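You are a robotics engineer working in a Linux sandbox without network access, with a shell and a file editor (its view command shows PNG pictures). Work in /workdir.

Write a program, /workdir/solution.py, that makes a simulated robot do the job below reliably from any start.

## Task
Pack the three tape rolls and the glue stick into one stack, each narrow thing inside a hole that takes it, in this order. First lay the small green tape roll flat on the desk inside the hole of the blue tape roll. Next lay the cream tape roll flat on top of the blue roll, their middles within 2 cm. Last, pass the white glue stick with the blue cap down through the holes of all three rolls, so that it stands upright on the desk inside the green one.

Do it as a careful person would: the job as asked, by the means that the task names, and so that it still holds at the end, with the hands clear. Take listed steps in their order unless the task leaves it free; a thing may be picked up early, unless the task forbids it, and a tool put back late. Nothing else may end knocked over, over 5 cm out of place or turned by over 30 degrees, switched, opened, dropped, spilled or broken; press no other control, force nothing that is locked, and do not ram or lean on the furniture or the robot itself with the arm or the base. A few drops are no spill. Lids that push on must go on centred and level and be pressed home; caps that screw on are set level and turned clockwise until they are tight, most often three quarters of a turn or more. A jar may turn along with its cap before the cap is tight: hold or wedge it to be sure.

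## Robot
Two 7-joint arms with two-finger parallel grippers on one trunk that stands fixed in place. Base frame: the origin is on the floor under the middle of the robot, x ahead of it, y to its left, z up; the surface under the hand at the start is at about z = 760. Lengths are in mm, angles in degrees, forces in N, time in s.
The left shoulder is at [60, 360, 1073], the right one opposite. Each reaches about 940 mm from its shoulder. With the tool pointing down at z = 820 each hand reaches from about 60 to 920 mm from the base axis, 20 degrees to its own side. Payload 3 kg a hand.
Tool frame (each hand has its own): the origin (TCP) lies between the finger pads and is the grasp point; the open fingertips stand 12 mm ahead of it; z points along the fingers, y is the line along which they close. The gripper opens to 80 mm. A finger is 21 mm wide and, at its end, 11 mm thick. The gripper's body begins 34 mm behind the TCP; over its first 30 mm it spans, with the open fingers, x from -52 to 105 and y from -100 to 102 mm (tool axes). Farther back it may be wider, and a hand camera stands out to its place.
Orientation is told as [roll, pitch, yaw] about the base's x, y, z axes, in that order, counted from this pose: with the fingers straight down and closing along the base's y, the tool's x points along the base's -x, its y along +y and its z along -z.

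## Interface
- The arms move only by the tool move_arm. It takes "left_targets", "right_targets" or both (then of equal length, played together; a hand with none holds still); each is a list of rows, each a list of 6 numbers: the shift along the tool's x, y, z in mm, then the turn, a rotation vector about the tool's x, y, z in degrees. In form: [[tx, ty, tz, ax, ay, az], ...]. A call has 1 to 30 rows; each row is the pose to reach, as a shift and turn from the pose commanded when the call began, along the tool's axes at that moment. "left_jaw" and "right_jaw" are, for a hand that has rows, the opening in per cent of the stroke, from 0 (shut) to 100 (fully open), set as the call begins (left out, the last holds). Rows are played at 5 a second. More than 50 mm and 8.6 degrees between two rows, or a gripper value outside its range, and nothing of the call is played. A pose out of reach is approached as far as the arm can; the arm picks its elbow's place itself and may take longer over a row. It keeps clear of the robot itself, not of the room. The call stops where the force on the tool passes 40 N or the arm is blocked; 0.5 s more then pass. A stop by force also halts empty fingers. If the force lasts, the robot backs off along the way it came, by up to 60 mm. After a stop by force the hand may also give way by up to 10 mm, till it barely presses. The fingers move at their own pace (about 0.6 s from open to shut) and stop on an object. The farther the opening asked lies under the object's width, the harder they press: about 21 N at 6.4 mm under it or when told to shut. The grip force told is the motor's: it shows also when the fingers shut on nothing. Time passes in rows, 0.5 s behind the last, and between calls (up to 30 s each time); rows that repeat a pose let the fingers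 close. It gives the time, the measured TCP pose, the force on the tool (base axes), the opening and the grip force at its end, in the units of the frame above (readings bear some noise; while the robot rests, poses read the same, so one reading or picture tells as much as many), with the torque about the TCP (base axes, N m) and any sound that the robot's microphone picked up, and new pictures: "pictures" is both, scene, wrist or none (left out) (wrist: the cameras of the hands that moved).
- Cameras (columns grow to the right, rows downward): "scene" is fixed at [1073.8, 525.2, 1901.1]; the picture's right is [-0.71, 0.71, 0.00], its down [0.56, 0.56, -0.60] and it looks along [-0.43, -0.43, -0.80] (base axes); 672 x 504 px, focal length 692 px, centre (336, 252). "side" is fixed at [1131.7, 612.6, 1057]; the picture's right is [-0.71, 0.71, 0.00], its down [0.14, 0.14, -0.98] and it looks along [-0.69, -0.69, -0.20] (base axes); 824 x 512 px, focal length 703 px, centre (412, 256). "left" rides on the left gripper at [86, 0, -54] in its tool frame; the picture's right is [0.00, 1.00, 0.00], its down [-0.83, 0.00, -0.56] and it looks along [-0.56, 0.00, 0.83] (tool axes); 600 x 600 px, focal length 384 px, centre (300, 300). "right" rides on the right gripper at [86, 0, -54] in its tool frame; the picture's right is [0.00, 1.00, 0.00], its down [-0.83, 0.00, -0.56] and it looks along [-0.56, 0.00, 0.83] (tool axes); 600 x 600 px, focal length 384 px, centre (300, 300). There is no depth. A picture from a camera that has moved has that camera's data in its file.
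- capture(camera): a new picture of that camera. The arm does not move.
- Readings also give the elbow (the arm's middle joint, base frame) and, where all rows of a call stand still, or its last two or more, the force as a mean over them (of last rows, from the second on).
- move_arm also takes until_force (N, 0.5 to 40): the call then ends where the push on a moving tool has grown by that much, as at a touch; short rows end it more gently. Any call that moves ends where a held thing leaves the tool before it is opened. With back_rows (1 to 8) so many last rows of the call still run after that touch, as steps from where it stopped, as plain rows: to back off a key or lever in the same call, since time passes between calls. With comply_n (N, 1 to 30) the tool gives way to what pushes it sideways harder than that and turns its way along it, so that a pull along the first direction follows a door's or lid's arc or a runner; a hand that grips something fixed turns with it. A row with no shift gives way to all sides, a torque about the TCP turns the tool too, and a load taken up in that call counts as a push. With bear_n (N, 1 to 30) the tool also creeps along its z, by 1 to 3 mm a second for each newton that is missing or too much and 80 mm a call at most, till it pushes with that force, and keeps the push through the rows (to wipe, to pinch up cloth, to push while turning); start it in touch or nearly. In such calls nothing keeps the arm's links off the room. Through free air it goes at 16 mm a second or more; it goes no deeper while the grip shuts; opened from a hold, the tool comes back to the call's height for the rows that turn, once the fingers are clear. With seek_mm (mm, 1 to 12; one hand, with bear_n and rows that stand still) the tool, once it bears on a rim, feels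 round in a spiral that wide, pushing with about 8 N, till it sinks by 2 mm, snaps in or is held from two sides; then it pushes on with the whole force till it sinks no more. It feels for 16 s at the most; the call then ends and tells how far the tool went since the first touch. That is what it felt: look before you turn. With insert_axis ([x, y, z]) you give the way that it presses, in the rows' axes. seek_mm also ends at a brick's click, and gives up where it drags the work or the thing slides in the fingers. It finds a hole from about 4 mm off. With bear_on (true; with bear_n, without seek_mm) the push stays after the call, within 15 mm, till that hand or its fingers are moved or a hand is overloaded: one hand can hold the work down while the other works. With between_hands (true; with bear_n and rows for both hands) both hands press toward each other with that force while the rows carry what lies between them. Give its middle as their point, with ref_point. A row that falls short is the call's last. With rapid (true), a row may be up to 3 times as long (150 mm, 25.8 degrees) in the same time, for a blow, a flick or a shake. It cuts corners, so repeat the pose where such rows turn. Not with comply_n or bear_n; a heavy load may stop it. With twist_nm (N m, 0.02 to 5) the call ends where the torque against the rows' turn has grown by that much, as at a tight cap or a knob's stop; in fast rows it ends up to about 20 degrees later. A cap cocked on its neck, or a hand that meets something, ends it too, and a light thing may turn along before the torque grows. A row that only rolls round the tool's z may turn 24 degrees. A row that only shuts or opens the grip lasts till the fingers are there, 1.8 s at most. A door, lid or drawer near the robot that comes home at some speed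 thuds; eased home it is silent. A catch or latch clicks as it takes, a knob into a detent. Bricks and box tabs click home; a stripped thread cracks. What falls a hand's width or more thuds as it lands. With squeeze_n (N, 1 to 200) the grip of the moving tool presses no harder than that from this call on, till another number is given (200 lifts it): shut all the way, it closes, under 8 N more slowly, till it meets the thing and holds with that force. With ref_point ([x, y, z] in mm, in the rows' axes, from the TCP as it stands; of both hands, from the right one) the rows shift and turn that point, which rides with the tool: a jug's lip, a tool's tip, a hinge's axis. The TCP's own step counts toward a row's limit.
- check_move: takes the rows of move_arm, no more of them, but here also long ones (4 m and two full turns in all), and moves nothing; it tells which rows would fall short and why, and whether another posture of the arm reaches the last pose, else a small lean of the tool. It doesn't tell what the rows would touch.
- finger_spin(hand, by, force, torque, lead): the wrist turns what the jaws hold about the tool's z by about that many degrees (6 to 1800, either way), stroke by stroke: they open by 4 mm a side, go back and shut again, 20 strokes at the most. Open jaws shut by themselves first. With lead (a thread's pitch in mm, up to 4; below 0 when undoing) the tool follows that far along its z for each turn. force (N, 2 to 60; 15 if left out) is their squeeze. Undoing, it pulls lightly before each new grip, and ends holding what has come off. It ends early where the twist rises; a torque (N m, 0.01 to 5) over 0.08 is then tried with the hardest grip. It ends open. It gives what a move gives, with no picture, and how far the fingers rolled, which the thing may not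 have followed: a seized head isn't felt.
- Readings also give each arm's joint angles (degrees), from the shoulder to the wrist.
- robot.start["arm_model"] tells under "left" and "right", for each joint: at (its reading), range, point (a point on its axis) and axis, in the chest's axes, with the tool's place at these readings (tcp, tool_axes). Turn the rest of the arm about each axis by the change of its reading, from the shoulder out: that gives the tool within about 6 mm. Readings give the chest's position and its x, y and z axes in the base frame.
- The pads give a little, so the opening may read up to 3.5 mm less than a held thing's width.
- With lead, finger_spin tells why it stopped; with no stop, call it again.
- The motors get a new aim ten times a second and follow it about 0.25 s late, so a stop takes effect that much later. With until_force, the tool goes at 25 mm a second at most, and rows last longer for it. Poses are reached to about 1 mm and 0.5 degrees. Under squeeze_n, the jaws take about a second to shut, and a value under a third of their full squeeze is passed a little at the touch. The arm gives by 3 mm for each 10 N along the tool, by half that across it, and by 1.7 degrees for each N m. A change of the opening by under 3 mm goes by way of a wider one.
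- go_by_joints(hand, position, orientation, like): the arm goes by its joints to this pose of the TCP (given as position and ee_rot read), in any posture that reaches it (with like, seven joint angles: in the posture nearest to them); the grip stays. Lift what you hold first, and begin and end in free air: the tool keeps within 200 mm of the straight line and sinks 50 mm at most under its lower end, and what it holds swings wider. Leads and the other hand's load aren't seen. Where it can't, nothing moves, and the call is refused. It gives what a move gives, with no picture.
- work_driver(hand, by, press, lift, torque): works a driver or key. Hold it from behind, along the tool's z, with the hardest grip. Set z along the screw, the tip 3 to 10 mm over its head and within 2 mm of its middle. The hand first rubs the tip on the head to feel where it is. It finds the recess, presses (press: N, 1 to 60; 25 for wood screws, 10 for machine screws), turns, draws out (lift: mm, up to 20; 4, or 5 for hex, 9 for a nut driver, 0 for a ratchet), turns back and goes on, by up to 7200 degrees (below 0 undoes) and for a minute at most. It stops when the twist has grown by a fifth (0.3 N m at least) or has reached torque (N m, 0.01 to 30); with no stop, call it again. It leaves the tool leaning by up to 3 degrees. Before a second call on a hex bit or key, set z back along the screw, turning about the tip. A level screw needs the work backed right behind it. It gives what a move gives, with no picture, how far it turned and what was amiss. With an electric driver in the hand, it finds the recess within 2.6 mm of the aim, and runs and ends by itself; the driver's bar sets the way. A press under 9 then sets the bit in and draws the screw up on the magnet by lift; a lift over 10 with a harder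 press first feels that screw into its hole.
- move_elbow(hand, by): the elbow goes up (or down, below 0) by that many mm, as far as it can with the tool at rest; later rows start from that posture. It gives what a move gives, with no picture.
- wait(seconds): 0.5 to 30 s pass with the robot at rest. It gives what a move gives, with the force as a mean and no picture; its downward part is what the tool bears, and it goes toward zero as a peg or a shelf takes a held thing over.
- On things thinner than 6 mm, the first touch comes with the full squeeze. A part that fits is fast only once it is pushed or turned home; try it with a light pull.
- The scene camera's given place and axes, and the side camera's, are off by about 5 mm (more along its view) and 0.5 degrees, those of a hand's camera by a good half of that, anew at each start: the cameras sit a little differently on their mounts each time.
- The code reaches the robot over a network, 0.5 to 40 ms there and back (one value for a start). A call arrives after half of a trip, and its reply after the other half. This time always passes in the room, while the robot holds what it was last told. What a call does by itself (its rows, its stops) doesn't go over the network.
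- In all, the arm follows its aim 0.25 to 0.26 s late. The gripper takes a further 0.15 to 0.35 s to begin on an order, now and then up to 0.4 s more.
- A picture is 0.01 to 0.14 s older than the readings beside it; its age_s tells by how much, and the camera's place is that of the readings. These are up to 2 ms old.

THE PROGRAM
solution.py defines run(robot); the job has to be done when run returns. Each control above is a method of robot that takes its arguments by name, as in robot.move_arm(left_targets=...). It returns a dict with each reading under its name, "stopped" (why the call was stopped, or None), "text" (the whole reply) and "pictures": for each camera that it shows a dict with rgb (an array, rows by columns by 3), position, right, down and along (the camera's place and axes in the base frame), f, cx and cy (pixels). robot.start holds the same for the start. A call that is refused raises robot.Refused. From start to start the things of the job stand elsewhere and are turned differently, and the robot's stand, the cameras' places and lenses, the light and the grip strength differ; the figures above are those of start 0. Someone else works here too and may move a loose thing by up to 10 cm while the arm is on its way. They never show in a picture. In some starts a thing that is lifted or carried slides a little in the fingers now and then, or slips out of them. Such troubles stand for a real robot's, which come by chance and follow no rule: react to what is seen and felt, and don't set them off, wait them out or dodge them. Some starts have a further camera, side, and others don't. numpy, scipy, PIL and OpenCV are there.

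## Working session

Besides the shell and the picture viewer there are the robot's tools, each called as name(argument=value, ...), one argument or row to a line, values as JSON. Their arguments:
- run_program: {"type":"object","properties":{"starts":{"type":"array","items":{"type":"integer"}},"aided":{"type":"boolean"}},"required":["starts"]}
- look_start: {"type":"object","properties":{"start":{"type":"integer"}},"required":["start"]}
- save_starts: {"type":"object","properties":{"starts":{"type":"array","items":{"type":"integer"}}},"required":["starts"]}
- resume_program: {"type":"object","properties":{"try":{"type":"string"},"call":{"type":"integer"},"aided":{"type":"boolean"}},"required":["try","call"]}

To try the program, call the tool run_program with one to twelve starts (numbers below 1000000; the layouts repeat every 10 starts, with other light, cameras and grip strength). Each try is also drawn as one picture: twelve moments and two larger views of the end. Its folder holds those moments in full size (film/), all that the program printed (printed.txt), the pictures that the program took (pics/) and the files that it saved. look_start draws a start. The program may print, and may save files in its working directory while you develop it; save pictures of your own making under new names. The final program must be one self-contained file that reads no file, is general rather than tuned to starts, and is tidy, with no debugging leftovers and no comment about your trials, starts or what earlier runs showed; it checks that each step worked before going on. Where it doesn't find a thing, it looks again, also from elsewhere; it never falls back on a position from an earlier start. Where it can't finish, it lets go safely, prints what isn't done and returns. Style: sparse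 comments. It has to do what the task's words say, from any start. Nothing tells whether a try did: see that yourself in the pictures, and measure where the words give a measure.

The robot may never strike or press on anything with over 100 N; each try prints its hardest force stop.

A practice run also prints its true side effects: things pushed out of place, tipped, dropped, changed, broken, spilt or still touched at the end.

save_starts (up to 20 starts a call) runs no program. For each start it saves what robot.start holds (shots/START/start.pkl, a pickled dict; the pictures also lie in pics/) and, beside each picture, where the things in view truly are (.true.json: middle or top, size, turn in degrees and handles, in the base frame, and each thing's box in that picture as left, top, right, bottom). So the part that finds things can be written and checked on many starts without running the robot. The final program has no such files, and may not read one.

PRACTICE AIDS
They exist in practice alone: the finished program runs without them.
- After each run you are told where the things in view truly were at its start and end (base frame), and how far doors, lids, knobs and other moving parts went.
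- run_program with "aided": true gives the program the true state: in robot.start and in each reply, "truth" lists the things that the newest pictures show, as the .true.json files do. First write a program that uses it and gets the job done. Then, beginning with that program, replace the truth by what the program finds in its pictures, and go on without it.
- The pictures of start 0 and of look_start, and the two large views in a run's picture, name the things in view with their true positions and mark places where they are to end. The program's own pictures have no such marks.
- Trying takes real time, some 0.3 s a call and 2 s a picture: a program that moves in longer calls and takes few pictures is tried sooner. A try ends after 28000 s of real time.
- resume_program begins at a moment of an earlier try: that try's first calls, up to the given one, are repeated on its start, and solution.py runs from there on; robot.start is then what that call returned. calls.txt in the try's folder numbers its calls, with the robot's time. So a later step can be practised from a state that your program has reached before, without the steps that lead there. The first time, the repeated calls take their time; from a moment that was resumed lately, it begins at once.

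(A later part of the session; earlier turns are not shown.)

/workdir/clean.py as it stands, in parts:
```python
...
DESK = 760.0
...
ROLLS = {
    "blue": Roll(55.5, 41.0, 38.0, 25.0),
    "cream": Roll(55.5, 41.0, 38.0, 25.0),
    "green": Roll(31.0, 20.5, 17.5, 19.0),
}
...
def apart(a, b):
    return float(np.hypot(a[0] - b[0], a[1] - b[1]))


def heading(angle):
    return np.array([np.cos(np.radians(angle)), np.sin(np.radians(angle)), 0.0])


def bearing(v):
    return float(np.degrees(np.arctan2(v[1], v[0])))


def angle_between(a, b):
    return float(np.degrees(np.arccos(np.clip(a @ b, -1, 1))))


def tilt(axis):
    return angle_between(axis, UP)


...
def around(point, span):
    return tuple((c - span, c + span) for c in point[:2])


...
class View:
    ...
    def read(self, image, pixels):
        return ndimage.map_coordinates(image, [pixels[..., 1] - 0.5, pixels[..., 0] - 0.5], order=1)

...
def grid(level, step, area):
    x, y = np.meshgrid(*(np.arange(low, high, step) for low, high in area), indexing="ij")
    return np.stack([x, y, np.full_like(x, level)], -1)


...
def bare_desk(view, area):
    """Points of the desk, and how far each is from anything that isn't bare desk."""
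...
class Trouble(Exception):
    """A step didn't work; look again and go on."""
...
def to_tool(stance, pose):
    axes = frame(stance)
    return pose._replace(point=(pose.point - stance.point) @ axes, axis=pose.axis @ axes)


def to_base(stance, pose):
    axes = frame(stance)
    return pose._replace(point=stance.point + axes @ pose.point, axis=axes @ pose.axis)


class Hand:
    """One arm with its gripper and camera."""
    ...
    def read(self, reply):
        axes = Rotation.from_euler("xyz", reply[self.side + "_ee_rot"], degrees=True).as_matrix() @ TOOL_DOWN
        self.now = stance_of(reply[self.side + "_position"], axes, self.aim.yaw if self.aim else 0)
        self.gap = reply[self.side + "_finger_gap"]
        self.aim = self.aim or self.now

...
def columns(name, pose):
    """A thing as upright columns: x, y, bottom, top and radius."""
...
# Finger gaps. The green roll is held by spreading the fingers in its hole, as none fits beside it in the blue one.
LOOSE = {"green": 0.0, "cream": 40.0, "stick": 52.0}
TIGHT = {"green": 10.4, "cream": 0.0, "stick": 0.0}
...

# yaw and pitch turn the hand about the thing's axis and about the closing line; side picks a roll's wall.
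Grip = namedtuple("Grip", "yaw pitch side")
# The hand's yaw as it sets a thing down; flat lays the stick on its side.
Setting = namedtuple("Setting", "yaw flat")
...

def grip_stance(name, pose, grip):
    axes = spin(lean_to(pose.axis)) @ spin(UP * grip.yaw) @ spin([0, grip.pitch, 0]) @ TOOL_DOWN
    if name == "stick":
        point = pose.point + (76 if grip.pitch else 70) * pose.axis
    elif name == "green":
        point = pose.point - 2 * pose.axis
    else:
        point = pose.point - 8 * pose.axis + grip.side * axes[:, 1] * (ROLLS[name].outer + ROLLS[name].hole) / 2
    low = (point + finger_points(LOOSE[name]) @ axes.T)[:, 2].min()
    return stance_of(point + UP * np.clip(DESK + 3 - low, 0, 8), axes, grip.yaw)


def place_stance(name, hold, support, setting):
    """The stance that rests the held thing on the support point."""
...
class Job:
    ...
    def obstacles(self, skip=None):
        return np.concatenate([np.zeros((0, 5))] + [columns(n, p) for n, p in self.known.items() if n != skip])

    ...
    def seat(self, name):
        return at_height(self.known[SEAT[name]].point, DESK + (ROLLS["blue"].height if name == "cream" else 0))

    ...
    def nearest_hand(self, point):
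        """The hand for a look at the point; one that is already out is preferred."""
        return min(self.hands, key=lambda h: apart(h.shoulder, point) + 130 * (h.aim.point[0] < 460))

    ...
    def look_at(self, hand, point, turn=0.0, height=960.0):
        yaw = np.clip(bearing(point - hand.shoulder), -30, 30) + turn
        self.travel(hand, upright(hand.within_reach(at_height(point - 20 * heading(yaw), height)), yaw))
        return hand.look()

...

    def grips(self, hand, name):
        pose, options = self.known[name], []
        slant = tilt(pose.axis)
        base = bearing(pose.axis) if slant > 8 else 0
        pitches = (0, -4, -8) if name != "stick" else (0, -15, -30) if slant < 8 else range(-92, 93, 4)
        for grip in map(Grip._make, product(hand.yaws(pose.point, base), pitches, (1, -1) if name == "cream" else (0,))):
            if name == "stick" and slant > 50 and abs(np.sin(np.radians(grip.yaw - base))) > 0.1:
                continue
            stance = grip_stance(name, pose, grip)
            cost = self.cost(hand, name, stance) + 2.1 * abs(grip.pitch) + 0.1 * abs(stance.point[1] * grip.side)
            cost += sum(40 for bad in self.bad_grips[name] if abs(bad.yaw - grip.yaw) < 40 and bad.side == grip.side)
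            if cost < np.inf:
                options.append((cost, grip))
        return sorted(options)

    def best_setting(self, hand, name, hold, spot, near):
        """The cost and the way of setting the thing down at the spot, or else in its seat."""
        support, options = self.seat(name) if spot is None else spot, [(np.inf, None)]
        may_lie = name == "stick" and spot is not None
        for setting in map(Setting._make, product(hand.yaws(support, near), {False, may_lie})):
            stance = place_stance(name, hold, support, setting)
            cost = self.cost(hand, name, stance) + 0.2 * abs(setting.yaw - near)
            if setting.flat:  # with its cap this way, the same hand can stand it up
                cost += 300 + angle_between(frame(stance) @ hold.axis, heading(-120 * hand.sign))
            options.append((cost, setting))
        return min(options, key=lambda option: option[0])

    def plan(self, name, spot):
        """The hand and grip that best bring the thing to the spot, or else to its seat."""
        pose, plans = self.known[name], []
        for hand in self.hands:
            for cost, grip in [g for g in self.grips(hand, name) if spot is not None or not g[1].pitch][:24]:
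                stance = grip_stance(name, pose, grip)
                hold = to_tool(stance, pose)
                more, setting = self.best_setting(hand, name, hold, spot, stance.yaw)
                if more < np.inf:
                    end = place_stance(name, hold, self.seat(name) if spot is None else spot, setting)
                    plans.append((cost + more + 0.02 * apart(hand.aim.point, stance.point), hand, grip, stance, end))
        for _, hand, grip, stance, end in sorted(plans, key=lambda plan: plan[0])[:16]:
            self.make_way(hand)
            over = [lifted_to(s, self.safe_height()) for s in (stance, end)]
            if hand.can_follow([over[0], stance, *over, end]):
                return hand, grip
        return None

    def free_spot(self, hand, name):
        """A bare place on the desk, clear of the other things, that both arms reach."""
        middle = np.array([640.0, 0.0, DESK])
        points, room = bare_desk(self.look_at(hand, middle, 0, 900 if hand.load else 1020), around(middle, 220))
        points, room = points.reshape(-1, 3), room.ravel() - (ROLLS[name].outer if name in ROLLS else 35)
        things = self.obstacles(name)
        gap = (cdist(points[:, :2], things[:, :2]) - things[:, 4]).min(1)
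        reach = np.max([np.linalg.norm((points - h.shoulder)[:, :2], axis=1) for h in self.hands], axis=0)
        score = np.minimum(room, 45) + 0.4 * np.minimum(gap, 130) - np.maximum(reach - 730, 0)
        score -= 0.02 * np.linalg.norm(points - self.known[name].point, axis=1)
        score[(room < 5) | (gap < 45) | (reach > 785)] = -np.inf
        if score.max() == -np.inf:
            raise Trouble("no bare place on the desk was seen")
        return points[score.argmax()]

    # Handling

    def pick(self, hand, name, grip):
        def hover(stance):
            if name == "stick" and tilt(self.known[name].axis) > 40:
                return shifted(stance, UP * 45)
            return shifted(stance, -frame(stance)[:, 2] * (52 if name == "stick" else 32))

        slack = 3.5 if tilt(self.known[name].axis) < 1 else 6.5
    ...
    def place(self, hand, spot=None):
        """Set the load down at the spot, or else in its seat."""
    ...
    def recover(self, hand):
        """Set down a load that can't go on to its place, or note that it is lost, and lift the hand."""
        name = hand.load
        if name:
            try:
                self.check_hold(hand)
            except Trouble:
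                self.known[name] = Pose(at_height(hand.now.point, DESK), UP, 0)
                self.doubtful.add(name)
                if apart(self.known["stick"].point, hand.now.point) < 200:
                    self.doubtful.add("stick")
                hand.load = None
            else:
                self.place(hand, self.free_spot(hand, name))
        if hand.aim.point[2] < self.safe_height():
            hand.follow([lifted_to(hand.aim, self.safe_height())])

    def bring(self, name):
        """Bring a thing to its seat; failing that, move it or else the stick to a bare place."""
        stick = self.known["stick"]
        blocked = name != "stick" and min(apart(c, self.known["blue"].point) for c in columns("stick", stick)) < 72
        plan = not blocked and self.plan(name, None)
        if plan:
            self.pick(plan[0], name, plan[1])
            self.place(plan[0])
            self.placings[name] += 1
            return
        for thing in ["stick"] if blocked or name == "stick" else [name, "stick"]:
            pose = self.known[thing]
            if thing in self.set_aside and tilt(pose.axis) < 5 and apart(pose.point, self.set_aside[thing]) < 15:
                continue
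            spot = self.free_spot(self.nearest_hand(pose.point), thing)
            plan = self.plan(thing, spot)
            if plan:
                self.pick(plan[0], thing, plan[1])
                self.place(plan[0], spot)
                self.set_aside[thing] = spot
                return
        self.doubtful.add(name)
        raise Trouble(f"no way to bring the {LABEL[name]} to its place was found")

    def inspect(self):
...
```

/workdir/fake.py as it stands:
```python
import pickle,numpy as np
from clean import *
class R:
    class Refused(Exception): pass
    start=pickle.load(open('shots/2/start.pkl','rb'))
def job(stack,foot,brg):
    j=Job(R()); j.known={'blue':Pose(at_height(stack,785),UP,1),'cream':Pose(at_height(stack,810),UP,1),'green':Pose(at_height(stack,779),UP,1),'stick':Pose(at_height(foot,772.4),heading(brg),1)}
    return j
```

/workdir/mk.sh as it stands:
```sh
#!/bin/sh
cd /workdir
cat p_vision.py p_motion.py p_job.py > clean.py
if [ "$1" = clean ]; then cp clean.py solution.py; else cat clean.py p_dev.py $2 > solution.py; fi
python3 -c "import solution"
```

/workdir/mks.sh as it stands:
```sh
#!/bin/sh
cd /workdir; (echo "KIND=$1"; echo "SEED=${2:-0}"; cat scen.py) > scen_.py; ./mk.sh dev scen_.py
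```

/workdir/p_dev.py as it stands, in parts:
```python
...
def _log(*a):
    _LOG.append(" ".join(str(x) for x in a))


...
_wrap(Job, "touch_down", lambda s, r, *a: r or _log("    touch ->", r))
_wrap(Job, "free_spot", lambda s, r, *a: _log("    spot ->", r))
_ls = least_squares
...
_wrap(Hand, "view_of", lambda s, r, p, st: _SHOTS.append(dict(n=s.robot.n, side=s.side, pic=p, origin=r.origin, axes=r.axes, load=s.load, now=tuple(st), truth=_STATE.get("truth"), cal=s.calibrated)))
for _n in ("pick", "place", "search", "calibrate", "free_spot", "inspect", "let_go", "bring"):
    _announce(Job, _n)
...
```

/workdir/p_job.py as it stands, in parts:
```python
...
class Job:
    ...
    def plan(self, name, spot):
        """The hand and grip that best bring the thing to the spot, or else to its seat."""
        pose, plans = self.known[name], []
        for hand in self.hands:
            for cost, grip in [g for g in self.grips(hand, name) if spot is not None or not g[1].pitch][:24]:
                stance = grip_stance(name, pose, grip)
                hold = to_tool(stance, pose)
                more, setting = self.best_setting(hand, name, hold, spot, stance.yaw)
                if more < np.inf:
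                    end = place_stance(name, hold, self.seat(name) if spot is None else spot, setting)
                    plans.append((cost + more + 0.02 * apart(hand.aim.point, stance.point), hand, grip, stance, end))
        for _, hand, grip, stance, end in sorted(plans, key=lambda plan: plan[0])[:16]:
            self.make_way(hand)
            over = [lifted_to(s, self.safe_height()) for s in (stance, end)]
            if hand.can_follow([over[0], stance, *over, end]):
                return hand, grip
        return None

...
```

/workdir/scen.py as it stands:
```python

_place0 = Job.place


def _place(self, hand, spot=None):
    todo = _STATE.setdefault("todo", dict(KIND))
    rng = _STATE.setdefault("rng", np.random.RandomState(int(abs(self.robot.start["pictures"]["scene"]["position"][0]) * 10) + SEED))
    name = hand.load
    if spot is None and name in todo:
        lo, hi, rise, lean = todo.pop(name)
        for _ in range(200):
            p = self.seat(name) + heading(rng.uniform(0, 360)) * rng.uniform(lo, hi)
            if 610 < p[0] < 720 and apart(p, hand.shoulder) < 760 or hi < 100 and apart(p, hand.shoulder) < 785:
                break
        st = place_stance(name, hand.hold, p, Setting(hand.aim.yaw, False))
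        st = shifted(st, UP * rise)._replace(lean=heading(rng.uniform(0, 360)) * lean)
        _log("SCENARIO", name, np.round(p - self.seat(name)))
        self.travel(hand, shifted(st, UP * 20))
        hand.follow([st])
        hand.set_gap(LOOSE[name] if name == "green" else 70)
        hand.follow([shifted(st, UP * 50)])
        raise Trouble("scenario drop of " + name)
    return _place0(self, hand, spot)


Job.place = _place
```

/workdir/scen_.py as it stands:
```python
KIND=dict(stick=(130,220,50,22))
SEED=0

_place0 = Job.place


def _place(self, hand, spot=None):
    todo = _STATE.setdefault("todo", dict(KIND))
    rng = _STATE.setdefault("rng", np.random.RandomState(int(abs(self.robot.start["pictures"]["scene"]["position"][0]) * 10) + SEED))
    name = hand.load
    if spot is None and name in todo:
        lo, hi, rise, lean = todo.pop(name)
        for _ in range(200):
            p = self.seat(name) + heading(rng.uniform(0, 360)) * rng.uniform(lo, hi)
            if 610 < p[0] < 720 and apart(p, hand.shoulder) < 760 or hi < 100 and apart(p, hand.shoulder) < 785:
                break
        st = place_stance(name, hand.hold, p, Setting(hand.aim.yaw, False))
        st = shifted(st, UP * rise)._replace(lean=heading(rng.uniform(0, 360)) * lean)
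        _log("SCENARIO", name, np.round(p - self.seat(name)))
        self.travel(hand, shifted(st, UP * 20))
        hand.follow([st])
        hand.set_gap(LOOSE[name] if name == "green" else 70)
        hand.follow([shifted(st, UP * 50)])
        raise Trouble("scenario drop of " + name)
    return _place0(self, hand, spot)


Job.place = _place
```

```bash
cd /workdir && python3 - <<'E'
s=open('p_job.py').read()
def rep(a,b):
    global s
    assert s.count(a)==1,(s.count(a),a)
    s=s.replace(a,b)
rep('"stick": 52.0}','"stick": 42.0}')
rep('''# yaw and pitch turn the hand about the thing's axis and about the closing line; side picks a roll's wall.
Grip = namedtuple("Grip", "yaw pitch side")''','''# yaw and pitch turn the hand about the thing's axis and about the closing line;
# offset leads from a roll's middle to its wall, or along the stick from its foot.
Grip = namedtuple("Grip", "yaw pitch offset")''')
rep('''def grip_stance(name, pose, grip):''','''def grip_choices(hand, name, pose):
    slant = tilt(pose.axis)
    yaws = hand.yaws(pose.point, bearing(pose.axis) if slant > 8 else 0)
    if name != "stick":
        wall = (ROLLS[name].outer + ROLLS[name].hole) / 2
        return product(yaws, (0, -4, -8), (wall, -wall) if name == "cream" else (0,))
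    if slant < 50:
        return product(yaws, (0, -15, -30) if slant < 8 else range(-48, 49, 8), (70,))
    yaws = [yaw for yaw in yaws if abs(heading(yaw - bearing(pose.axis))[1]) < 0.1]
    rolled = [yaw + roll for yaw in yaws for roll in (-8, 0, 8)]
    return [*product(yaws, range(-88, 89, 4), (76,)), *product(rolled, (-90, 90), (80, 48, 16))]


def grip_stance(name, pose, grip):''')
rep('''        point = pose.point + (76 if grip.pitch else 70) * pose.axis
    elif name == "green":
        point = pose.point - 2 * pose.axis
    else:
        point = pose.point - 8 * pose.axis + grip.side * axes[:, 1] * (ROLLS[name].outer + ROLLS[name].hole) / 2
''','''        point = pose.point + grip.offset * pose.axis
    else:
        point = pose.point + grip.offset * axes[:, 1] - (2 if name == "green" else 8) * pose.axis
''')
a=s.index('    def grips(self'); b=s.index('    def plan(self')
s=s[:a]+'''    def grips(self, hand, name):
        pose, options = self.known[name], []
        for grip in map(Grip._make, grip_choices(hand, name, pose)):
            stance = grip_stance(name, pose, grip)
            cost = self.cost(hand, name, stance) + 2.1 * abs(grip.pitch) + 0.1 * abs(stance.point[1])
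            cost += 40 * sum(abs(bad.yaw - grip.yaw) < 40 and bad.offset == grip.offset for bad in self.bad_grips[name])
            if cost < np.inf:
                options.append((cost, grip))
        return sorted(options)

    def best_setting(self, hand, name, hold, spot, near):
        """The cost and the way of setting the thing down at the spot, or else in its seat."""
        support, options = self.seat(name) if spot is None else spot, [(np.inf, None)]
        may_lie = name == "stick" and spot is not None
        for setting in map(Setting._make, product(hand.yaws(support, near), {False, may_lie})):
            stance = place_stance(name, hold, support, setting)
            cost = self.cost(hand, name, stance) + 0.2 * abs(setting.yaw - near)
            if setting.flat:  # lay it so that the same hand can stand it up next
                lying = to_base(stance, hold)
                cost += 300 + angle_between(lying.axis, heading(-120 * hand.sign))
                cost += self.cost(hand, name, grip_stance(name, lying, Grip(bearing(lying.axis), -52, 76)))
            options.append((cost, setting))
        return min(options, key=lambda option: option[0])

'''+s[b:]
a=s.index('    def free_spot(self'); b=s.index('    # Handling')
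s=s[:a]+'''    def free_spots(self, hand, name):
        """Bare places on the desk, the best first. Both arms reach them, unless they are for a fallen stick."""
        pose = self.known[name]
        fallen = tilt(pose.axis) > 50
        size, berth, span = (55, 200, 660) if fallen else (ROLLS[name].outer if name in ROLLS else 35, 130, 730)
        middle = np.array([640.0, fallen * np.clip(pose.point[1], -400, 300), DESK])
        points, room = bare_desk(self.look_at(hand, middle, 0, 900 if hand.load else 1020), around(middle, 220))
        points, room = points.reshape(-1, 3), room.ravel() - size
        things = self.obstacles(name)
        gap = (cdist(points[:, :2], things[:, :2]) - things[:, 4]).min(1)
        reach = (np.min if fallen else np.max)(cdist(points[:, :2], [h.shoulder[:2] for h in self.hands]), axis=1)
        score = np.minimum(room, 45) + 0.4 * np.minimum(gap, berth) - np.maximum(reach - span, 0)
        score -= 0.02 * np.linalg.norm(points - pose.point, axis=1)
        free, spots = (room > 5) & (gap > 45) & (reach < 785), []
        while free.any() and len(spots) < 5:
            spots.append(points[free][score[free].argmax()])
            free &= np.linalg.norm(points - spots[-1], axis=1) > 50
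        if not spots:
            raise Trouble("no bare place on the desk was seen")
        return spots

'''+s[b:]
rep('''                self.place(hand, self.free_spot(hand, name))
''','''                spots = self.free_spots(hand, name)
                self.place(hand, min(spots, key=lambda s: self.best_setting(hand, name, hand.hold, s, hand.aim.yaw)[0]))
''')
rep('''            pose = self.known[thing]
            if thing in self.set_aside and tilt(pose.axis) < 5 and apart(pose.point, self.set_aside[thing]) < 15:
                continue
            spot = self.free_spot(self.nearest_hand(pose.point), thing)
            plan = self.plan(thing, spot)
            if plan:
                self.pick(plan[0], thing, plan[1])
                self.place(plan[0], spot)
                self.set_aside[thing] = spot
                return
''','''            pose = self.known[thing]
            level = tilt(pose.axis) < 5
            if level and thing in self.set_aside and apart(pose.point, self.set_aside[thing]) < 15:
                continue
            for spot in self.free_spots(self.nearest_hand(pose.point), thing):
                plan = self.plan(thing, spot)
                if plan:
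                    self.pick(plan[0], thing, plan[1])
                    self.place(plan[0], spot)
                    if level:
                        self.set_aside[thing] = spot
                    return
''')
open('p_job.py','w').write(s)
d=open('p_dev.py').read()
d=d.replace('"free_spot", lambda s, r, *a: _log("    spot ->", r)','"free_spots", lambda s, r, *a: _log("    spots ->", [p[:2].tolist() for p in r])').replace('"free_spot", "inspect"','"inspect"')
open('p_dev.py','w').write(d)
E
./mk.sh dev; cat > t11.py <<'E'
from fake import *
import clean as C, sys, time
from multiprocessing import Pool
ST=[(620,-161),(597,-82),(654,-85),(615,-159),(706,-219),(658,-139),(689,-143),(656,-267),(585,-19),(734,-50)]
def bd(view,area):
    p=grid(DESK,3.0,area); x,y=p[...,0],p[...,1]
    ok=(x>545)&(x<770)
    for n,q in J.known.items():
        for c in columns(n,q): ok&=np.hypot(x-c[0],y-c[1])>c[4]+8
    return p,ndimage.distance_transform_edt(np.pad(ok,1))[1:-1,1:-1]*3
C.bare_desk=bd; Job.look_at=lambda *a:None; Job.make_way=lambda *a:None; Hand.can_follow=lambda *a:True
def one(k):
    global J
    r=np.random.RandomState(k); st=ST[k%10]
    while 1:
        c=np.array([r.uniform(570,750),st[1]+r.uniform(-120,250),0]); b=r.uniform(-180,180); f=c-48*heading(b)
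        d=min(apart(f+h*heading(b),st) for h in range(0,98,4))
        if d>68: break
    J=j=job(st,f,b); steps=[]; t=time.time()
    for it in range(4):
        p=j.known['stick']
        if tilt(p.axis)<5: break
        for spot in j.free_spots(j.hands[0],'stick'):
            pl=j.plan('stick',spot)
            if pl: break
        if not pl: steps.append('X'); break
        h,g=pl; s=grip_stance('stick',p,g); hold=to_tool(s,p); _,se=j.best_setting(h,'stick',hold,spot,s.yaw)
        j.known['stick']=to_base(place_stance('stick',hold,spot,se),hold); steps.append((h.side[0],g.pitch,g.offset,'flat%d'%bearing(j.known['stick'].axis) if se.flat else 'up'))
    return k,st,c[:2].round().tolist(),round(b),round(d-55.5),steps,round(time.time()-t,1)
if __name__=='__main__':
    with Pool() as P: R=P.map(one,range(int(sys.argv[1])))
    print(Counter((len(r[5]),r[5][-1]=='X') for r in R), max(r[-1] for r in R))
    for r in R:
        if r[5][-1]=='X' or len(r[5])>2: print(r)
E
nproc; time python3 t11.py 120
```

```text
2
Counter({(4, False): 66, (1, False): 32, (3, False): 11, (2, False): 10, (1, True): 1}) 7.1
(0, (620, -161), [669.0, -16.0], 37, 61, [('l', 90, 48, 'flat-128'), ('l', 90, 80, 'flat-128'), ('l', 90, 80, 'flat-128'), ('l', 90, 80, 'flat-128')], 6.0)
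(1, (597, -82), [645.0, 65.0], -180, 91, [('l', 90, 16, 'flat-119'), ('l', 90, 80, 'flat-119'), ('l', 90, 80, 'flat-119'), ('l', 90, 80, 'flat-119')], 4.5)
(2, (654, -85), [648.0, -195.0], 18, 48, [('r', -90, 16, 'flat122'), ('r', 90, 80, 'flat122'), ('r', 90, 80, 'flat122'), ('r', 90, 80, 'flat122')], 4.0)
(3, (615, -159), [669.0, -17.0], -75, 61, [('l', -90, 16, 'flat-120'), ('l', -90, 80, 'flat-120'), ('l', 90, 80, 'flat-135'), ('r', -48, 76, 'up')], 4.7)
(4, (706, -219), [744.0, -137.0], 170, 32, [('r', 90, 16, 'flat125'), ('r', 90, 80, 'flat125'), ('l', 90, 48, 'flat-144'), ('r', -48, 76, 'up')], 4.6)
(6, (689, -143), [578.0, -223.0], 34, 34, [('r', -90, 48, 'flat109'), ('r', 90, 80, 'flat124'), ('r', 90, 80, 'flat124'), ('r', 90, 80, 'flat124')], 4.3)
(7, (656, -267), [584.0, -98.0], -22, 98, [('l', -90, 16, 'flat-112'), ('l', 90, 80, 'flat-127'), ('l', 90, 80, 'flat-127'), ('l', 90, 80, 'flat-127')], 6.3)
(10, (620, -161), [709.0, -273.0], 48, 86, [('r', -90, 16, 'flat123'), ('r', -90, 80, 'flat123'), ('r', 90, 80, 'flat123'), ('r', 90, 80, 'flat123')], 4.3)
(13, (615, -159), [710.0, -191.0], 117, 19, [('r', -90, 16, 'flat131'), ('r', 90, 48, 'flat116'), ('r', 90, 48, 'flat131'), ('r', 90, 48, 'flat116')], 4.0)
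(14, (706, -219), [663.0, -53.0], 133, 76, [('r', 90, 80, 'flat118'), ('l', 90, 80, 'flat-136'), ('r', -52, 76, 'up')], 4.3)
(15, (658, -139), [723.0, -193.0], -160, 17, [('r', -90, 16, 'flat109'), ('r', -90, 80, 'flat124'), ('r', 90, 80, 'flat124'), ('r', 90, 80, 'flat124')], 4.0)
(16, (689, -143), [610.0, -69.0], 18, 39, [('r', -90, 80, 'flat123'), ('l', 90, 48, 'flat-131'), ('r', -48, 76, 'up')], 3.7)
(21, (597, -82), [624.0, 44.0], -69, 37, [('l', -90, 16, 'flat-114'), ('l', -90, 80, 'flat-114'), ('l', 90, 80, 'flat-129'), ('l', 90, 80, 'flat-114')], 4.8)
(22, (654, -85), [619.0, 51.0], -101, 43, [('l', -90, 48, 'flat-115'), ('l', 90, 80, 'flat-115'), ('l', 90, 80, 'flat-130'), ('l', 90, 80, 'flat-130')], 4.6)
(23, (615, -159), [663.0, 71.0], 96, 135, [('l', 90, 16, 'flat-114'), ('l', 90, 80, 'flat-114'), ('l', -90, 80, 'flat-129'), ('r', -48, 76, 'up')], 5.4)
(24, (706, -219), [743.0, -80.0], 180, 83, [('r', 90, 80, 'flat119'), ('l', 90, 48, 'flat-135'), ('r', -48, 76, 'up')], 3.4)
(25, (658, -139), [727.0, -44.0], -80, 36, [('l', -90, 16, 'flat-124'), ('l', 90, 80, 'flat-124'), ('l', 90, 80, 'flat-124'), ('l', 90, 80, 'flat-124')], 4.2)
(26, (689, -143), [712.0, 59.0], -112, 102, [('l', 90, 48, 'flat-127'), ('l', 90, 80, 'flat-127'), ('l', 90, 80, 'flat-127'), ('l', 90, 80, 'flat-127')], 5.5)
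(28, (585, -19), [701.0, 69.0], -135, 43, [('l', -90, 48, 'flat-120'), ('l', 90, 80, 'flat-120'), ('l', 90, 80, 'flat-120'), ('l', 90, 80, 'flat-120')], 5.1)
(29, (734, -50), [701.0, 144.0], 97, 94, [('l', 90, 16, 'flat-128'), ('l', 90, 80, 'flat-128'), ('l', 90, 80, 'flat-128'), ('l', 90, 80, 'flat-128')], 5.4)
(31, (597, -82), [621.0, 152.0], 97, 134, [('l', 90, 48, 'flat-142'), ('l', 90, 80, 'flat-127'), ('l', 90, 80, 'flat-127'), ('l', 90, 80, 'flat-127')], 5.1)
(32, (654, -85), [742.0, 68.0], 114, 97, [('l', 90, 80, 'flat-126'), ('l', 90, 80, 'flat-126'), ('r', -48, 76, 'up')], 3.4)
(33, (615, -159), [617.0, 43.0], -113, 103, [('l', 90, 48, 'flat-113'), ('l', 90, 80, 'flat-128'), ('l', 90, 80, 'flat-128'), ('l', 90, 80, 'flat-128')], 5.6)
(34, (706, -219), [577.0, -50.0], -147, 156, [('l', 90, 16, 'flat-116'), ('l', 90, 80, 'flat-116'), ('l', 90, 80, 'flat-116'), ('l', 90, 80, 'flat-131')], 5.8)
(35, (658, -139), [620.0, 43.0], -140, 113, [('l', 90, 48, 'flat-124'), ('l', 90, 80, 'flat-124'), ('l', 90, 80, 'flat-124'), ('l', 90, 80, 'flat-124')], 5.5)
(36, (689, -143), [701.0, -40.0], 163, 46, [('r', 90, 48, 'flat117'), ('l', 90, 48, 'flat-137'), ('r', -48, 76, 'up')], 3.5)
(37, (656, -267), [589.0, -111.0], -78, 68, [('l', -90, 16, 'flat-123'), ('l', 90, 80, 'flat-123'), ('l', 90, 80, 'flat-123'), ('l', 90, 80, 'flat-123')], 4.7)
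(38, (585, -19), [639.0, 179.0], 160, 149, [('l', 90, 48, 'flat-125'), ('l', 90, 80, 'flat-125'), ('l', 90, 80, 'flat-125'), ('l', 90, 80, 'flat-125')], 5.2)
(39, (734, -50), [668.0, 125.0], 115, 84, [('l', 90, 80, 'flat-139'), ('l', 90, 80, 'flat-124'), ('l', 90, 80, 'flat-124'), ('l', 90, 80, 'flat-124')], 4.6)
(41, (597, -82), [615.0, -185.0], 64, 16, [('r', -90, 16, 'flat123'), ('r', 90, 80, 'flat123'), ('r', 90, 80, 'flat123'), ('r', 90, 80, 'flat123')], 3.9)
(42, (654, -85), [637.0, 147.0], 84, 130, [('l', 90, 80, 'flat-141'), ('l', 90, 80, 'flat-126'), ('l', 90, 80, 'flat-126'), ('l', 90, 80, 'flat-126')], 4.8)
(43, (615, -159), [591.0, -54.0], -132, 34, [('l', 90, 16, 'flat-131'), ('l', 90, 80, 'flat-116'), ('l', 90, 80, 'flat-116'), ('l', 90, 80, 'flat-131')], 4.5)
(44, (706, -219), [698.0, 16.0], -16, 170, [('l', -90, 48, 'flat-120'), ('l', 90, 80, 'flat-120'), ('l', 90, 80, 'flat-135'), ('r', -48, 76, 'up')], 5.8)
(45, (658, -139), [748.0, -56.0], -79, 50, [('r', 90, 16, 'flat131'), ('l', 90, 80, 'flat-138'), ('l', 90, 80, 'flat-123'), ('l', 90, 80, 'flat-123')], 4.0)
(46, (689, -143), [711.0, -28.0], -90, 15, [('l', -90, 16, 'flat-120'), ('l', 90, 80, 'flat-120'), ('l', 90, 80, 'flat-120'), ('l', 90, 80, 'flat-120')], 4.2)
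(51, (597, -82), [692.0, -185.0], -56, 38, [('r', 90, 48, 'flat123'), ('r', 90, 48, 'flat123'), ('r', 90, 80, 'flat123'), ('r', 90, 80, 'flat123')], 5.0)
(52, (654, -85), [718.0, -195.0], -104, 44, [('r', 90, 80, 'flat120'), ('r', 90, 80, 'flat120'), ('r', 90, 48, 'flat120'), ('r', 90, 48, 'flat120')], 4.2)
(53, (615, -159), [722.0, -71.0], -16, 63, [('r', -90, 80, 'flat118'), ('l', 90, 48, 'flat-136'), ('r', -48, 76, 'up')], 3.9)
(55, (658, -139), [587.0, 101.0], -6, 180, [('l', -90, 80, 'flat-110'), ('l', 90, 80, 'flat-125'), ('l', 90, 80, 'flat-125'), ('l', 90, 80, 'flat-125')], 5.6)
(57, (656, -267), [626.0, -178.0], 16, 39, [('r', -90, 48, 'flat121'), ('r', -90, 80, 'flat121'), ('l', 90, 80, 'flat-133'), ('r', -48, 76, 'up')], 5.2)
(58, (585, -19), [744.0, 153.0], -43, 179, [('l', -90, 16, 'flat-117'), ('l', 90, 80, 'flat-117'), ('l', 90, 80, 'flat-117'), ('l', 90, 80, 'flat-117')], 4.5)
(59, (734, -50), [585.0, 42.0], -79, 91, [('l', -90, 48, 'flat-123'), ('l', 90, 80, 'flat-123'), ('l', 90, 80, 'flat-123'), ('l', 90, 80, 'flat-123')], 4.2)
(60, (620, -161), [690.0, -71.0], -37, 58, [('l', -90, 16, 'flat-126'), ('l', 90, 80, 'flat-126'), ('l', 90, 80, 'flat-126'), ('l', 90, 80, 'flat-126')], 4.8)
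(61, (597, -82), [718.0, -135.0], 136, 34, [('r', -90, 16, 'flat120'), ('r', 90, 80, 'flat120'), ('r', 90, 80, 'flat120'), ('r', 90, 80, 'flat120')], 4.3)
(62, (654, -85), [742.0, 34.0], -174, 65, [('l', 90, 16, 'flat-128'), ('l', 90, 80, 'flat-128'), ('r', -48, 76, 'up')], 3.8)
(66, (689, -143), [598.0, -214.0], -49, 60, [('r', -90, 16, 'flat115'), ('r', 90, 80, 'flat115'), ('r', -90, 80, 'flat130'), ('r', 90, 80, 'flat115')], 4.3)
(68, (585, -19), [617.0, -123.0], 30, 51, [('r', -90, 16, 'flat119'), ('r', 90, 80, 'flat119'), ('r', 90, 80, 'flat119'), ('r', 90, 80, 'flat119')], 5.0)
(70, (620, -161), [737.0, 42.0], 30, 138, [('l', -90, 16, 'flat-119'), ('l', -90, 80, 'flat-119'), ('l', 90, 80, 'flat-119'), ('l', 90, 80, 'flat-119')], 6.2)
(71, (597, -82), [606.0, 137.0], 104, 118, [('l', 90, 48, 'flat-136'), ('l', 90, 80, 'flat-121'), ('l', 90, 80, 'flat-121'), ('l', 90, 80, 'flat-121')], 5.1)
(72, (654, -85), [589.0, 48.0], 13, 89, [('l', -90, 80, 'flat-122'), ('l', 90, 80, 'flat-122'), ('r', -48, 76, 'up')], 3.2)
(74, (706, -219), [606.0, -49.0], 130, 95, [('r', 90, 80, 'flat129'), ('l', 90, 48, 'flat-140'), ('r', -48, 76, 'up')], 4.7)
(75, (658, -139), [672.0, -235.0], 140, 13, [('r', -90, 16, 'flat124'), ('r', 90, 80, 'flat124'), ('r', 90, 80, 'flat124'), ('r', 90, 80, 'flat124')], 4.4)
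(76, (689, -143), [626.0, 40.0], -59, 91, [('l', -90, 80, 'flat-119'), ('l', -90, 80, 'flat-119'), ('l', 90, 80, 'flat-119'), ('l', 90, 80, 'flat-119')], 5.9)
(80, (620, -161), [664.0, -22.0], -83, 48, [('l', -90, 48, 'flat-127'), ('l', 90, 80, 'flat-127'), ('l', 90, 80, 'flat-127'), ('l', 90, 80, 'flat-127')], 4.7)
(86, (689, -143), [714.0, 23.0], 115, 75, [('r', 90, 80, 'flat130'), ('l', 90, 48, 'flat-139'), ('r', -48, 76, 'up')], 4.5)
(87, (656, -267), [688.0, -34.0], 170, 180, [('r', 90, 80, 'flat124'), ('r', 90, 16, 'flat124'), ('r', 90, 80, 'flat124'), ('l', 90, 80, 'flat-130')], 7.1)
(88, (585, -19), [687.0, 49.0], 10, 25, [('l', -76, 76, 'flat-124'), ('l', -90, 80, 'flat-124'), ('l', 90, 80, 'flat-124'), ('l', 90, 80, 'flat-124')], 5.2)
(89, (734, -50), [660.0, -75.0], -87, 20, [('r', 90, 80, 'flat122'), ('l', 90, 80, 'flat-132'), ('l', 90, 80, 'flat-132'), ('l', 90, 80, 'flat-117')], 4.6)
(91, (597, -82), [687.0, -15.0], 161, 38, [('r', 90, 80, 'flat131'), ('l', 90, 80, 'flat-138'), ('l', 90, 80, 'flat-123'), ('l', 90, 80, 'flat-123')], 4.6)
(92, (654, -85), [729.0, 87.0], -27, 132, [('l', -90, 16, 'flat-132'), ('l', 90, 80, 'flat-117'), ('l', 90, 80, 'flat-132'), ('l', 90, 80, 'flat-117')], 5.6)
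(93, (615, -159), [679.0, -36.0], -69, 57, [('l', -90, 16, 'flat-114'), ('l', -90, 80, 'flat-114'), ('l', 90, 80, 'flat-114'), ('l', 90, 80, 'flat-129')], 4.4)
(95, (658, -139), [611.0, -188.0], 139, 13, ['X'], 0.8)
(97, (656, -267), [721.0, -28.0], -19, 192, [('l', -90, 16, 'flat-124'), ('l', 90, 80, 'flat-124'), ('l', 90, 80, 'flat-124'), ('l', 90, 80, 'flat-124')], 6.2)
(98, (585, -19), [702.0, 71.0], -72, 84, [('l', -90, 16, 'flat-131'), ('l', 90, 80, 'flat-116'), ('l', 90, 80, 'flat-131'), ('l', 90, 80, 'flat-116')], 4.7)
(99, (734, -50), [576.0, 129.0], 24, 173, [('l', -90, 80, 'flat-126'), ('l', 90, 80, 'flat-126'), ('l', 90, 80, 'flat-126'), ('l', 90, 80, 'flat-126')], 5.9)
(100, (620, -161), [722.0, -279.0], -136, 100, [('r', 90, 80, 'flat148'), ('r', 90, 80, 'flat133'), ('r', 90, 80, 'flat133'), ('r', 90, 80, 'flat118')], 4.0)
(101, (597, -82), [663.0, 9.0], -170, 29, [('l', -90, 16, 'flat-124'), ('l', 90, 80, 'flat-124'), ('l', 90, 80, 'flat-124'), ('l', 90, 80, 'flat-124')], 4.4)
(102, (654, -85), [678.0, 45.0], -72, 37, [('l', -90, 16, 'flat-117'), ('l', -90, 80, 'flat-117'), ('l', 90, 80, 'flat-132'), ('l', 90, 80, 'flat-117')], 4.5)
(103, (615, -159), [719.0, -62.0], -15, 68, [('r', -90, 80, 'flat120'), ('l', 90, 80, 'flat-134'), ('r', -48, 76, 'up')], 3.8)
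(104, (706, -219), [597.0, -255.0], 111, 59, [('r', 90, 80, 'flat125'), ('r', 90, 80, 'flat125'), ('r', 90, 80, 'flat140'), ('r', 90, 80, 'flat125')], 4.2)
(106, (689, -143), [572.0, 90.0], -18, 174, [('l', -90, 80, 'flat-123'), ('l', 90, 80, 'flat-123'), ('l', 90, 80, 'flat-123'), ('l', 90, 80, 'flat-123')], 5.9)
(108, (585, -19), [612.0, -126.0], 29, 52, [('r', -90, 16, 'flat118'), ('r', -90, 80, 'flat118'), ('r', 90, 80, 'flat133'), ('r', 90, 80, 'flat118')], 4.8)
(110, (620, -161), [591.0, -37.0], -45, 34, [('l', -90, 16, 'flat-119'), ('l', 90, 80, 'flat-119'), ('l', 90, 80, 'flat-119'), ('l', 90, 80, 'flat-119')], 5.4)
(113, (615, -159), [723.0, -252.0], 142, 39, [('r', -90, 48, 'flat127'), ('r', 90, 80, 'flat127'), ('r', 90, 80, 'flat127'), ('r', 90, 80, 'flat127')], 4.8)
(114, (706, -219), [597.0, -18.0], 153, 136, [('l', 90, 80, 'flat-116'), ('l', 90, 80, 'flat-116'), ('l', 90, 80, 'flat-131'), ('l', 90, 80, 'flat-131')], 5.7)
(115, (658, -139), [605.0, 1.0], -31, 60, [('l', -90, 48, 'flat-121'), ('l', 90, 80, 'flat-121'), ('l', 90, 80, 'flat-121'), ('l', 90, 80, 'flat-121')], 5.3)
(116, (689, -143), [575.0, -262.0], 102, 88, [('r', 90, 16, 'flat117'), ('r', 90, 80, 'flat117'), ('r', 90, 80, 'flat132'), ('r', 90, 80, 'flat117')], 4.8)
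(117, (656, -267), [578.0, -106.0], -148, 122, [('l', 90, 16, 'flat-118'), ('l', 90, 80, 'flat-118'), ('l', 90, 80, 'flat-118'), ('l', 90, 80, 'flat-118')], 5.9)
real	3m42.659s
user	6m57.429s
sys	0m11.802s
```

```bash
cd /workdir && python3 - <<'E'
s=open('p_job.py').read()
def rep(a,b):
    global s
    assert s.count(a)==1,(s.count(a),a)
    s=s.replace(a,b)
rep('''    return [*product(yaws, range(-88, 89, 4), (76,)), *product(rolled, (-90, 90), (80, 48, 16))]
''','''    pitches = np.outer((1, -1), (24, 36, 44, 48, 52, 56, 76)).ravel()
    return [*product(yaws, pitches, (76,)), *product(rolled, (-90, 90), (80, 48, 16))]
''')
rep('''            cost = self.cost(hand, name, stance) + 2.1 * abs(grip.pitch) + 0.1 * abs(stance.point[1])
''','''            cost = self.cost(hand, name, stance) + 2.1 * abs(grip.pitch)
            cost += 0.5 * abs(grip.offset - 76) if name == "stick" else 0.1 * abs(stance.point[1])
''')
rep("if spot is not None or not g[1].pitch][:24]:","if spot is not None or not g[1].pitch][:50]:")
open('p_job.py','w').write(s)
E
./mk.sh dev; time python3 t11.py 80 | cut -c1-200 | head -30
```

```text
Counter({(2, False): 47, (1, False): 33}) 3.2
real	1m5.917s
user	2m1.840s
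sys	0m4.043s
```

```bash
cd /workdir && ./mks.sh "dict(stick=(95,170,40,22))" 1
```

```text
(no output)
```

run_program(
  starts=[12,14,17,18,19],
  aided=true,
)

```text
start 12: the program ran to its end; ended at 199 s after 123 calls; force stops 0; side effects: none; picture: runs/011_start12/film.png
truly, at the start (base frame, mm): insulating tape middle [621.0, 50.0, 769.0], turned 91.0 degrees; desk top top [900.0, -100.0, 760.0], turned -90.0 degrees; masking tape middle [603.0, -345.0, 772.0], turned 171.0 degrees; masking tape middle [654.0, -85.0, 772.0], turned -90.0 degrees; glue stick middle [701.0, 289.0, 808.0], turned -101.0 degrees; sponge middle [805.0, 270.0, 776.0]; bench scale tare button middle [799.0, 45.0, 779.0], slid to -0.0 (shut 0.0, open 2.0); art brush middle [778.0, -170.0, 765.0], turned -88.0 degrees; sanding block middle [915.0, 270.0, 776.0], turned -10.0 degrees; bench scale middle [885.0, 100.0, 769.0], turned -90.0 degrees; usb stick middle [785.0, -385.0, 764.0], turned -70.0 degrees
truly, at the end (base frame, mm): insulating tape middle [654.0, -88.0, 769.0], turned 87.0 degrees; desk top top [900.0, -100.0, 760.0], turned -90.0 degrees; masking tape middle [652.0, -85.0, 797.0], turned 171.0 degrees; masking tape middle [654.0, -85.0, 772.0], turned -90.0 degrees; glue stick middle [654.0, -88.0, 808.0], turned -103.0 degrees; usb stick middle [785.0, -385.0, 764.0], turned -70.0 degrees
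truly, parts that move: bench scale tare button slides from 0 (shut) to 2 (open) mm: -0 at the start, -0 to -0 on the way, -0 at the end; dryer start key slides from 0 (shut) to 2 (open) mm: -0 at the start, -0 to -0 on the way, -0 at the end; dryer dial turns from 0 (shut) to 120 (open) degrees: 0 at the start, 0 to 0 on the way, 0 at the end; top cabinet drawer slides from 0 (shut) to 335 (open) mm: 0 at the start, 0 to 0 on the way, 0 at the end
Trying again: the green roll isn't where it was.
Trying again: scenario drop of stick.
Done: the rolls are stacked and the glue stick stands inside them.

start 14: the program ran to its end; ended at 239 s after 157 calls; force stops 0; side effects: none; picture: runs/011_start14/film.png
truly, at the start (base frame, mm): insulating tape middle [768.0, 1.0, 769.0], turned 2.0 degrees; desk top top [950.0, -200.0, 760.0], turned -90.0 degrees; masking tape middle [700.0, -524.0, 772.0], turned -167.0 degrees; masking tape middle [706.0, -219.0, 772.0], turned -90.0 degrees; glue stick middle [783.0, 158.0, 808.0], turned -4.0 degrees; sponge middle [855.0, 170.0, 776.0]; bench scale tare button middle [849.0, -55.0, 779.0], slid to -0.0 (shut 0.0, open 2.0); usb stick middle [835.0, -485.0, 764.0], turned -70.0 degrees; bench scale middle [935.0, 0.0, 769.0], turned -90.0 degrees; sanding block middle [965.0, 170.0, 776.0], turned -10.0 degrees; art brush middle [828.0, -270.0, 765.0], turned -88.0 degrees; filler tin lid middle [848.0, -135.0, 762.0], turned -65.0 degrees
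truly, at the end (base frame, mm): insulating tape middle [707.0, -220.0, 769.0], turned 12.0 degrees; desk top top [950.0, -200.0, 760.0], turned -90.0 degrees; masking tape middle [706.0, -219.0, 797.0], turned -168.0 degrees; masking tape middle [706.0, -219.0, 772.0], turned -90.0 degrees; glue stick middle [707.0, -220.0, 808.0], turned 0.0 degrees
truly, parts that move: bench scale tare button slides from 0 (shut) to 2 (open) mm: -0 at the start, -0 to -0 on the way, -0 at the end; dryer start key slides from 0 (shut) to 2 (open) mm: -0 at the start, -0 to -0 on the way, -0 at the end; dryer dial turns from 0 (shut) to 120 (open) degrees: 0 at the start, 0 to 0 on the way, 0 at the end; top cabinet drawer slides from 0 (shut) to 335 (open) mm: 0 at the start, 0 to 0 on the way, 0 at the end; small printer spool turntable turns from 0 (shut) to 360 (open) degrees: -0 at the start, -0 to -0 on the way, -0 at the end
Trying again: the green roll isn't where it was.
Trying again: scenario drop of stick.
Done: the rolls are stacked and the glue stick stands inside them.

start 17: the program ran to its end; ended at 276 s after 179 calls; force stops 0; side effects: none; picture: runs/011_start17/film.png
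truly, at the start (base frame, mm): insulating tape middle [762.0, 67.0, 769.0], turned -127.0 degrees; desk top top [950.0, -150.0, 760.0], turned -90.0 degrees; masking tape middle [652.0, -483.0, 772.0], turned -144.0 degrees; masking tape middle [656.0, -267.0, 772.0], turned -90.0 degrees; glue stick middle [660.0, 89.0, 808.0], turned 149.0 degrees; usb stick middle [835.0, -435.0, 764.0], turned -70.0 degrees
truly, at the end (base frame, mm): insulating tape middle [656.0, -267.0, 769.0], turned -127.0 degrees; desk top top [950.0, -150.0, 760.0], turned -90.0 degrees; masking tape middle [657.0, -267.0, 797.0], turned -144.0 degrees; masking tape middle [656.0, -267.0, 772.0], turned -90.0 degrees; glue stick middle [657.0, -266.0, 808.0], turned 66.0 degrees
truly, parts that move: bench scale tare button slides from 0 (shut) to 2 (open) mm: -0 at the start, -0 to -0 on the way, -0 at the end; dryer dial turns from 0 (shut) to 120 (open) degrees: 0 at the start, 0 to 0 on the way, 0 at the end; dryer start key slides from 0 (shut) to 2 (open) mm: -0 at the start, -0 to -0 on the way, -0 at the end; small printer dial turns from 0 (shut) to 120 (open) degrees: 0 at the start, 0 to 0 on the way, 0 at the end; small printer spool turntable turns from 0 (shut) to 360 (open) degrees: -0 at the start, -0 to -0 on the way, -0 at the end; small printer head slides from -15 (shut) to 210 (open) mm: 0 at the start, 0 to 0 on the way, 0 at the end
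Trying again: scenario drop of stick.
Done: the rolls are stacked and the glue stick stands inside them.

start 18: the program ran to its end; ended at 183 s after 123 calls; force stops 0; side effects: none; picture: runs/011_start18/film.png
truly, at the start (base frame, mm): insulating tape middle [541.0, 117.0, 769.0], turned -141.0 degrees; desk top top [900.0, -200.0, 760.0], turned -90.0 degrees; masking tape middle [600.0, -455.0, 772.0], turned 139.0 degrees; masking tape middle [585.0, -19.0, 772.0], turned -90.0 degrees; glue stick middle [691.0, 19.0, 808.0], turned -95.0 degrees; sponge middle [805.0, 170.0, 776.0]; bench scale tare button middle [799.0, -55.0, 779.0], slid to -0.0 (shut 0.0, open 2.0); usb stick middle [785.0, -485.0, 764.0], turned -70.0 degrees; art brush middle [778.0, -270.0, 765.0], turned -88.0 degrees; marker pen middle [805.0, -250.0, 769.0], turned -93.0 degrees; bench scale middle [885.0, 0.0, 769.0], turned -90.0 degrees; sanding block middle [915.0, 170.0, 776.0], turned -10.0 degrees; printed enclosure middle [865.0, -380.0, 771.0], turned -90.0 degrees; brass nozzle middle [857.0, -485.0, 769.0], turned -90.0 degrees; filler tin lid middle [798.0, -135.0, 762.0], turned -65.0 degrees; folded cleaning cloth middle [870.0, 340.0, 770.0], turned -86.0 degrees
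truly, at the end (base frame, mm): insulating tape middle [584.0, -19.0, 769.0], turned -141.0 degrees; desk top top [900.0, -200.0, 760.0], turned -90.0 degrees; masking tape middle [585.0, -19.0, 797.0], turned 143.0 degrees; masking tape middle [585.0, -19.0, 772.0], turned -90.0 degrees; glue stick middle [585.0, -19.0, 808.0], turned -103.0 degrees; usb stick middle [785.0, -485.0, 764.0], turned -70.0 degrees; art brush middle [778.0, -270.0, 765.0], turned -88.0 degrees
truly, parts that move: bench scale tare button slides from 0 (shut) to 2 (open) mm: -0 at the start, -0 to -0 on the way, -0 at the end; dryer dial turns from 0 (shut) to 120 (open) degrees: 0 at the start, 0 to 0 on the way, 0 at the end; dryer start key slides from 0 (shut) to 2 (open) mm: -0 at the start, -0 to -0 on the way, -0 at the end; top cabinet drawer slides from 0 (shut) to 335 (open) mm: 0 at the start, 0 to 0 on the way, 0 at the end; second cabinet drawer slides from 0 (shut) to 335 (open) mm: 0 at the start, 0 to 0 on the way, 0 at the end; small printer spool turntable turns from 0 (shut) to 360 (open) degrees: -0 at the start, -0 to -0 on the way, -0 at the end
Trying again: the cream roll isn't seen where it was.
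Trying again: scenario drop of stick.
Done: the rolls are stacked and the glue stick stands inside them.

start 19: the program ran to its end; ended at 269 s after 166 calls; force stops 0; side effects: glue stick is still touched; picture: runs/011_start19/film.png
truly, at the start (base frame, mm): insulating tape middle [735.0, 220.0, 769.0], turned 133.0 degrees; desk top top [950.0, -150.0, 760.0], turned -90.0 degrees; masking tape middle [680.0, -260.0, 772.0], turned -169.0 degrees; masking tape middle [734.0, -50.0, 772.0], turned -90.0 degrees; glue stick middle [644.0, 234.0, 808.0], turned 61.0 degrees; sponge middle [855.0, 220.0, 776.0]
truly, at the end (base frame, mm): insulating tape middle [733.0, -51.0, 769.0], turned -106.0 degrees; desk top top [950.0, -150.0, 760.0], turned -90.0 degrees; masking tape middle [734.0, -50.0, 797.0], turned -169.0 degrees; masking tape middle [734.0, -50.0, 772.0], turned -90.0 degrees; glue stick middle [680.0, 136.0, 825.0], turned -13.0 degrees; sponge middle [855.0, 220.0, 776.0]; bench scale tare button middle [849.0, -5.0, 779.0], slid to -0.0 (shut 0.0, open 2.0); bench scale middle [935.0, 50.0, 769.0], turned -90.0 degrees; filler tin lid middle [848.0, -85.0, 762.0], turned -65.0 degrees; sanding block middle [965.0, 220.0, 776.0], turned -10.0 degrees; folded cleaning cloth middle [920.0, 390.0, 770.0], turned -86.0 degrees; filler tin middle [915.0, -115.0, 771.0], turned -90.0 degrees; marker pen middle [855.0, -200.0, 769.0], turned -93.0 degrees; art brush middle [828.0, -220.0, 765.0], turned -88.0 degrees; printed plaque middle [912.0, -215.0, 767.0], turned -90.0 degrees
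truly, parts that move: bench scale tare button slides from 0 (shut) to 2 (open) mm: -0 at the start, -0 to -0 on the way, -0 at the end; dryer start key slides from 0 (shut) to 2 (open) mm: -0 at the start, -0 to -0 on the way, -0 at the end; dryer dial turns from 0 (shut) to 120 (open) degrees: 0 at the start, 0 to 0 on the way, 0 at the end; top cabinet drawer slides from 0 (shut) to 335 (open) mm: 0 at the start, 0 to 0 on the way, 0 at the end
Trying again: the green roll isn't where it was.
Trying again: scenario drop of stick.
Trying again: the left arm stopped in row 9 (left hand): the held thing left the tool; the commanded pose is now the measured one.
Trying again: the left arm stopped in row 8 (left hand): the held thing left the tool; the commanded pose is now the measured one.
Trying again: the left arm stopped in row 7 (left hand): the held thing left the tool; the commanded pose is now the measured one.
solution.py:296: RuntimeWarning: invalid value encountered in divide
  share = 1 - (np.cumsum(lengths)[k] - along) / lengths[k]
n _place
    return _place0(self, hand, spot)
  File "solution.py", line 1261, in g
    return f(self, *a, **k)
  File "solution.py", line 1045, in place
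    view = self.check_hold(hand)
  File "solution.py", line 1249, in g
    r = f(self, *a, **k)
  File "solution.py", line 891, in check_hold
    pose = find_held(view, name, to_base(hand.now, hand.hold), hand.now.point, frame(hand.now)[:, 1])
  File "solution.py", line 413, in find_held
    pose = fit_stick(view, point, axis) if name == "stick" else refit_roll(view, name, point, axis, 0.3)
           ~~~~~~~~~^^^^^^^^^^^^^^^^^^^
  File "solution.py", line 324, in fit_stick
    pixels, clear = view.trace("blue", rim + span, rim - span)
                    ~~~~~~~~~~^^^^^^^^^^^^^^^^^^^^^^^^^^^^^^^^
  File "solution.py", line 143, in trace
    count = int(np.clip(4 * length.max(), 12, 240))
ValueError: cannot convert float NaN to integer
```

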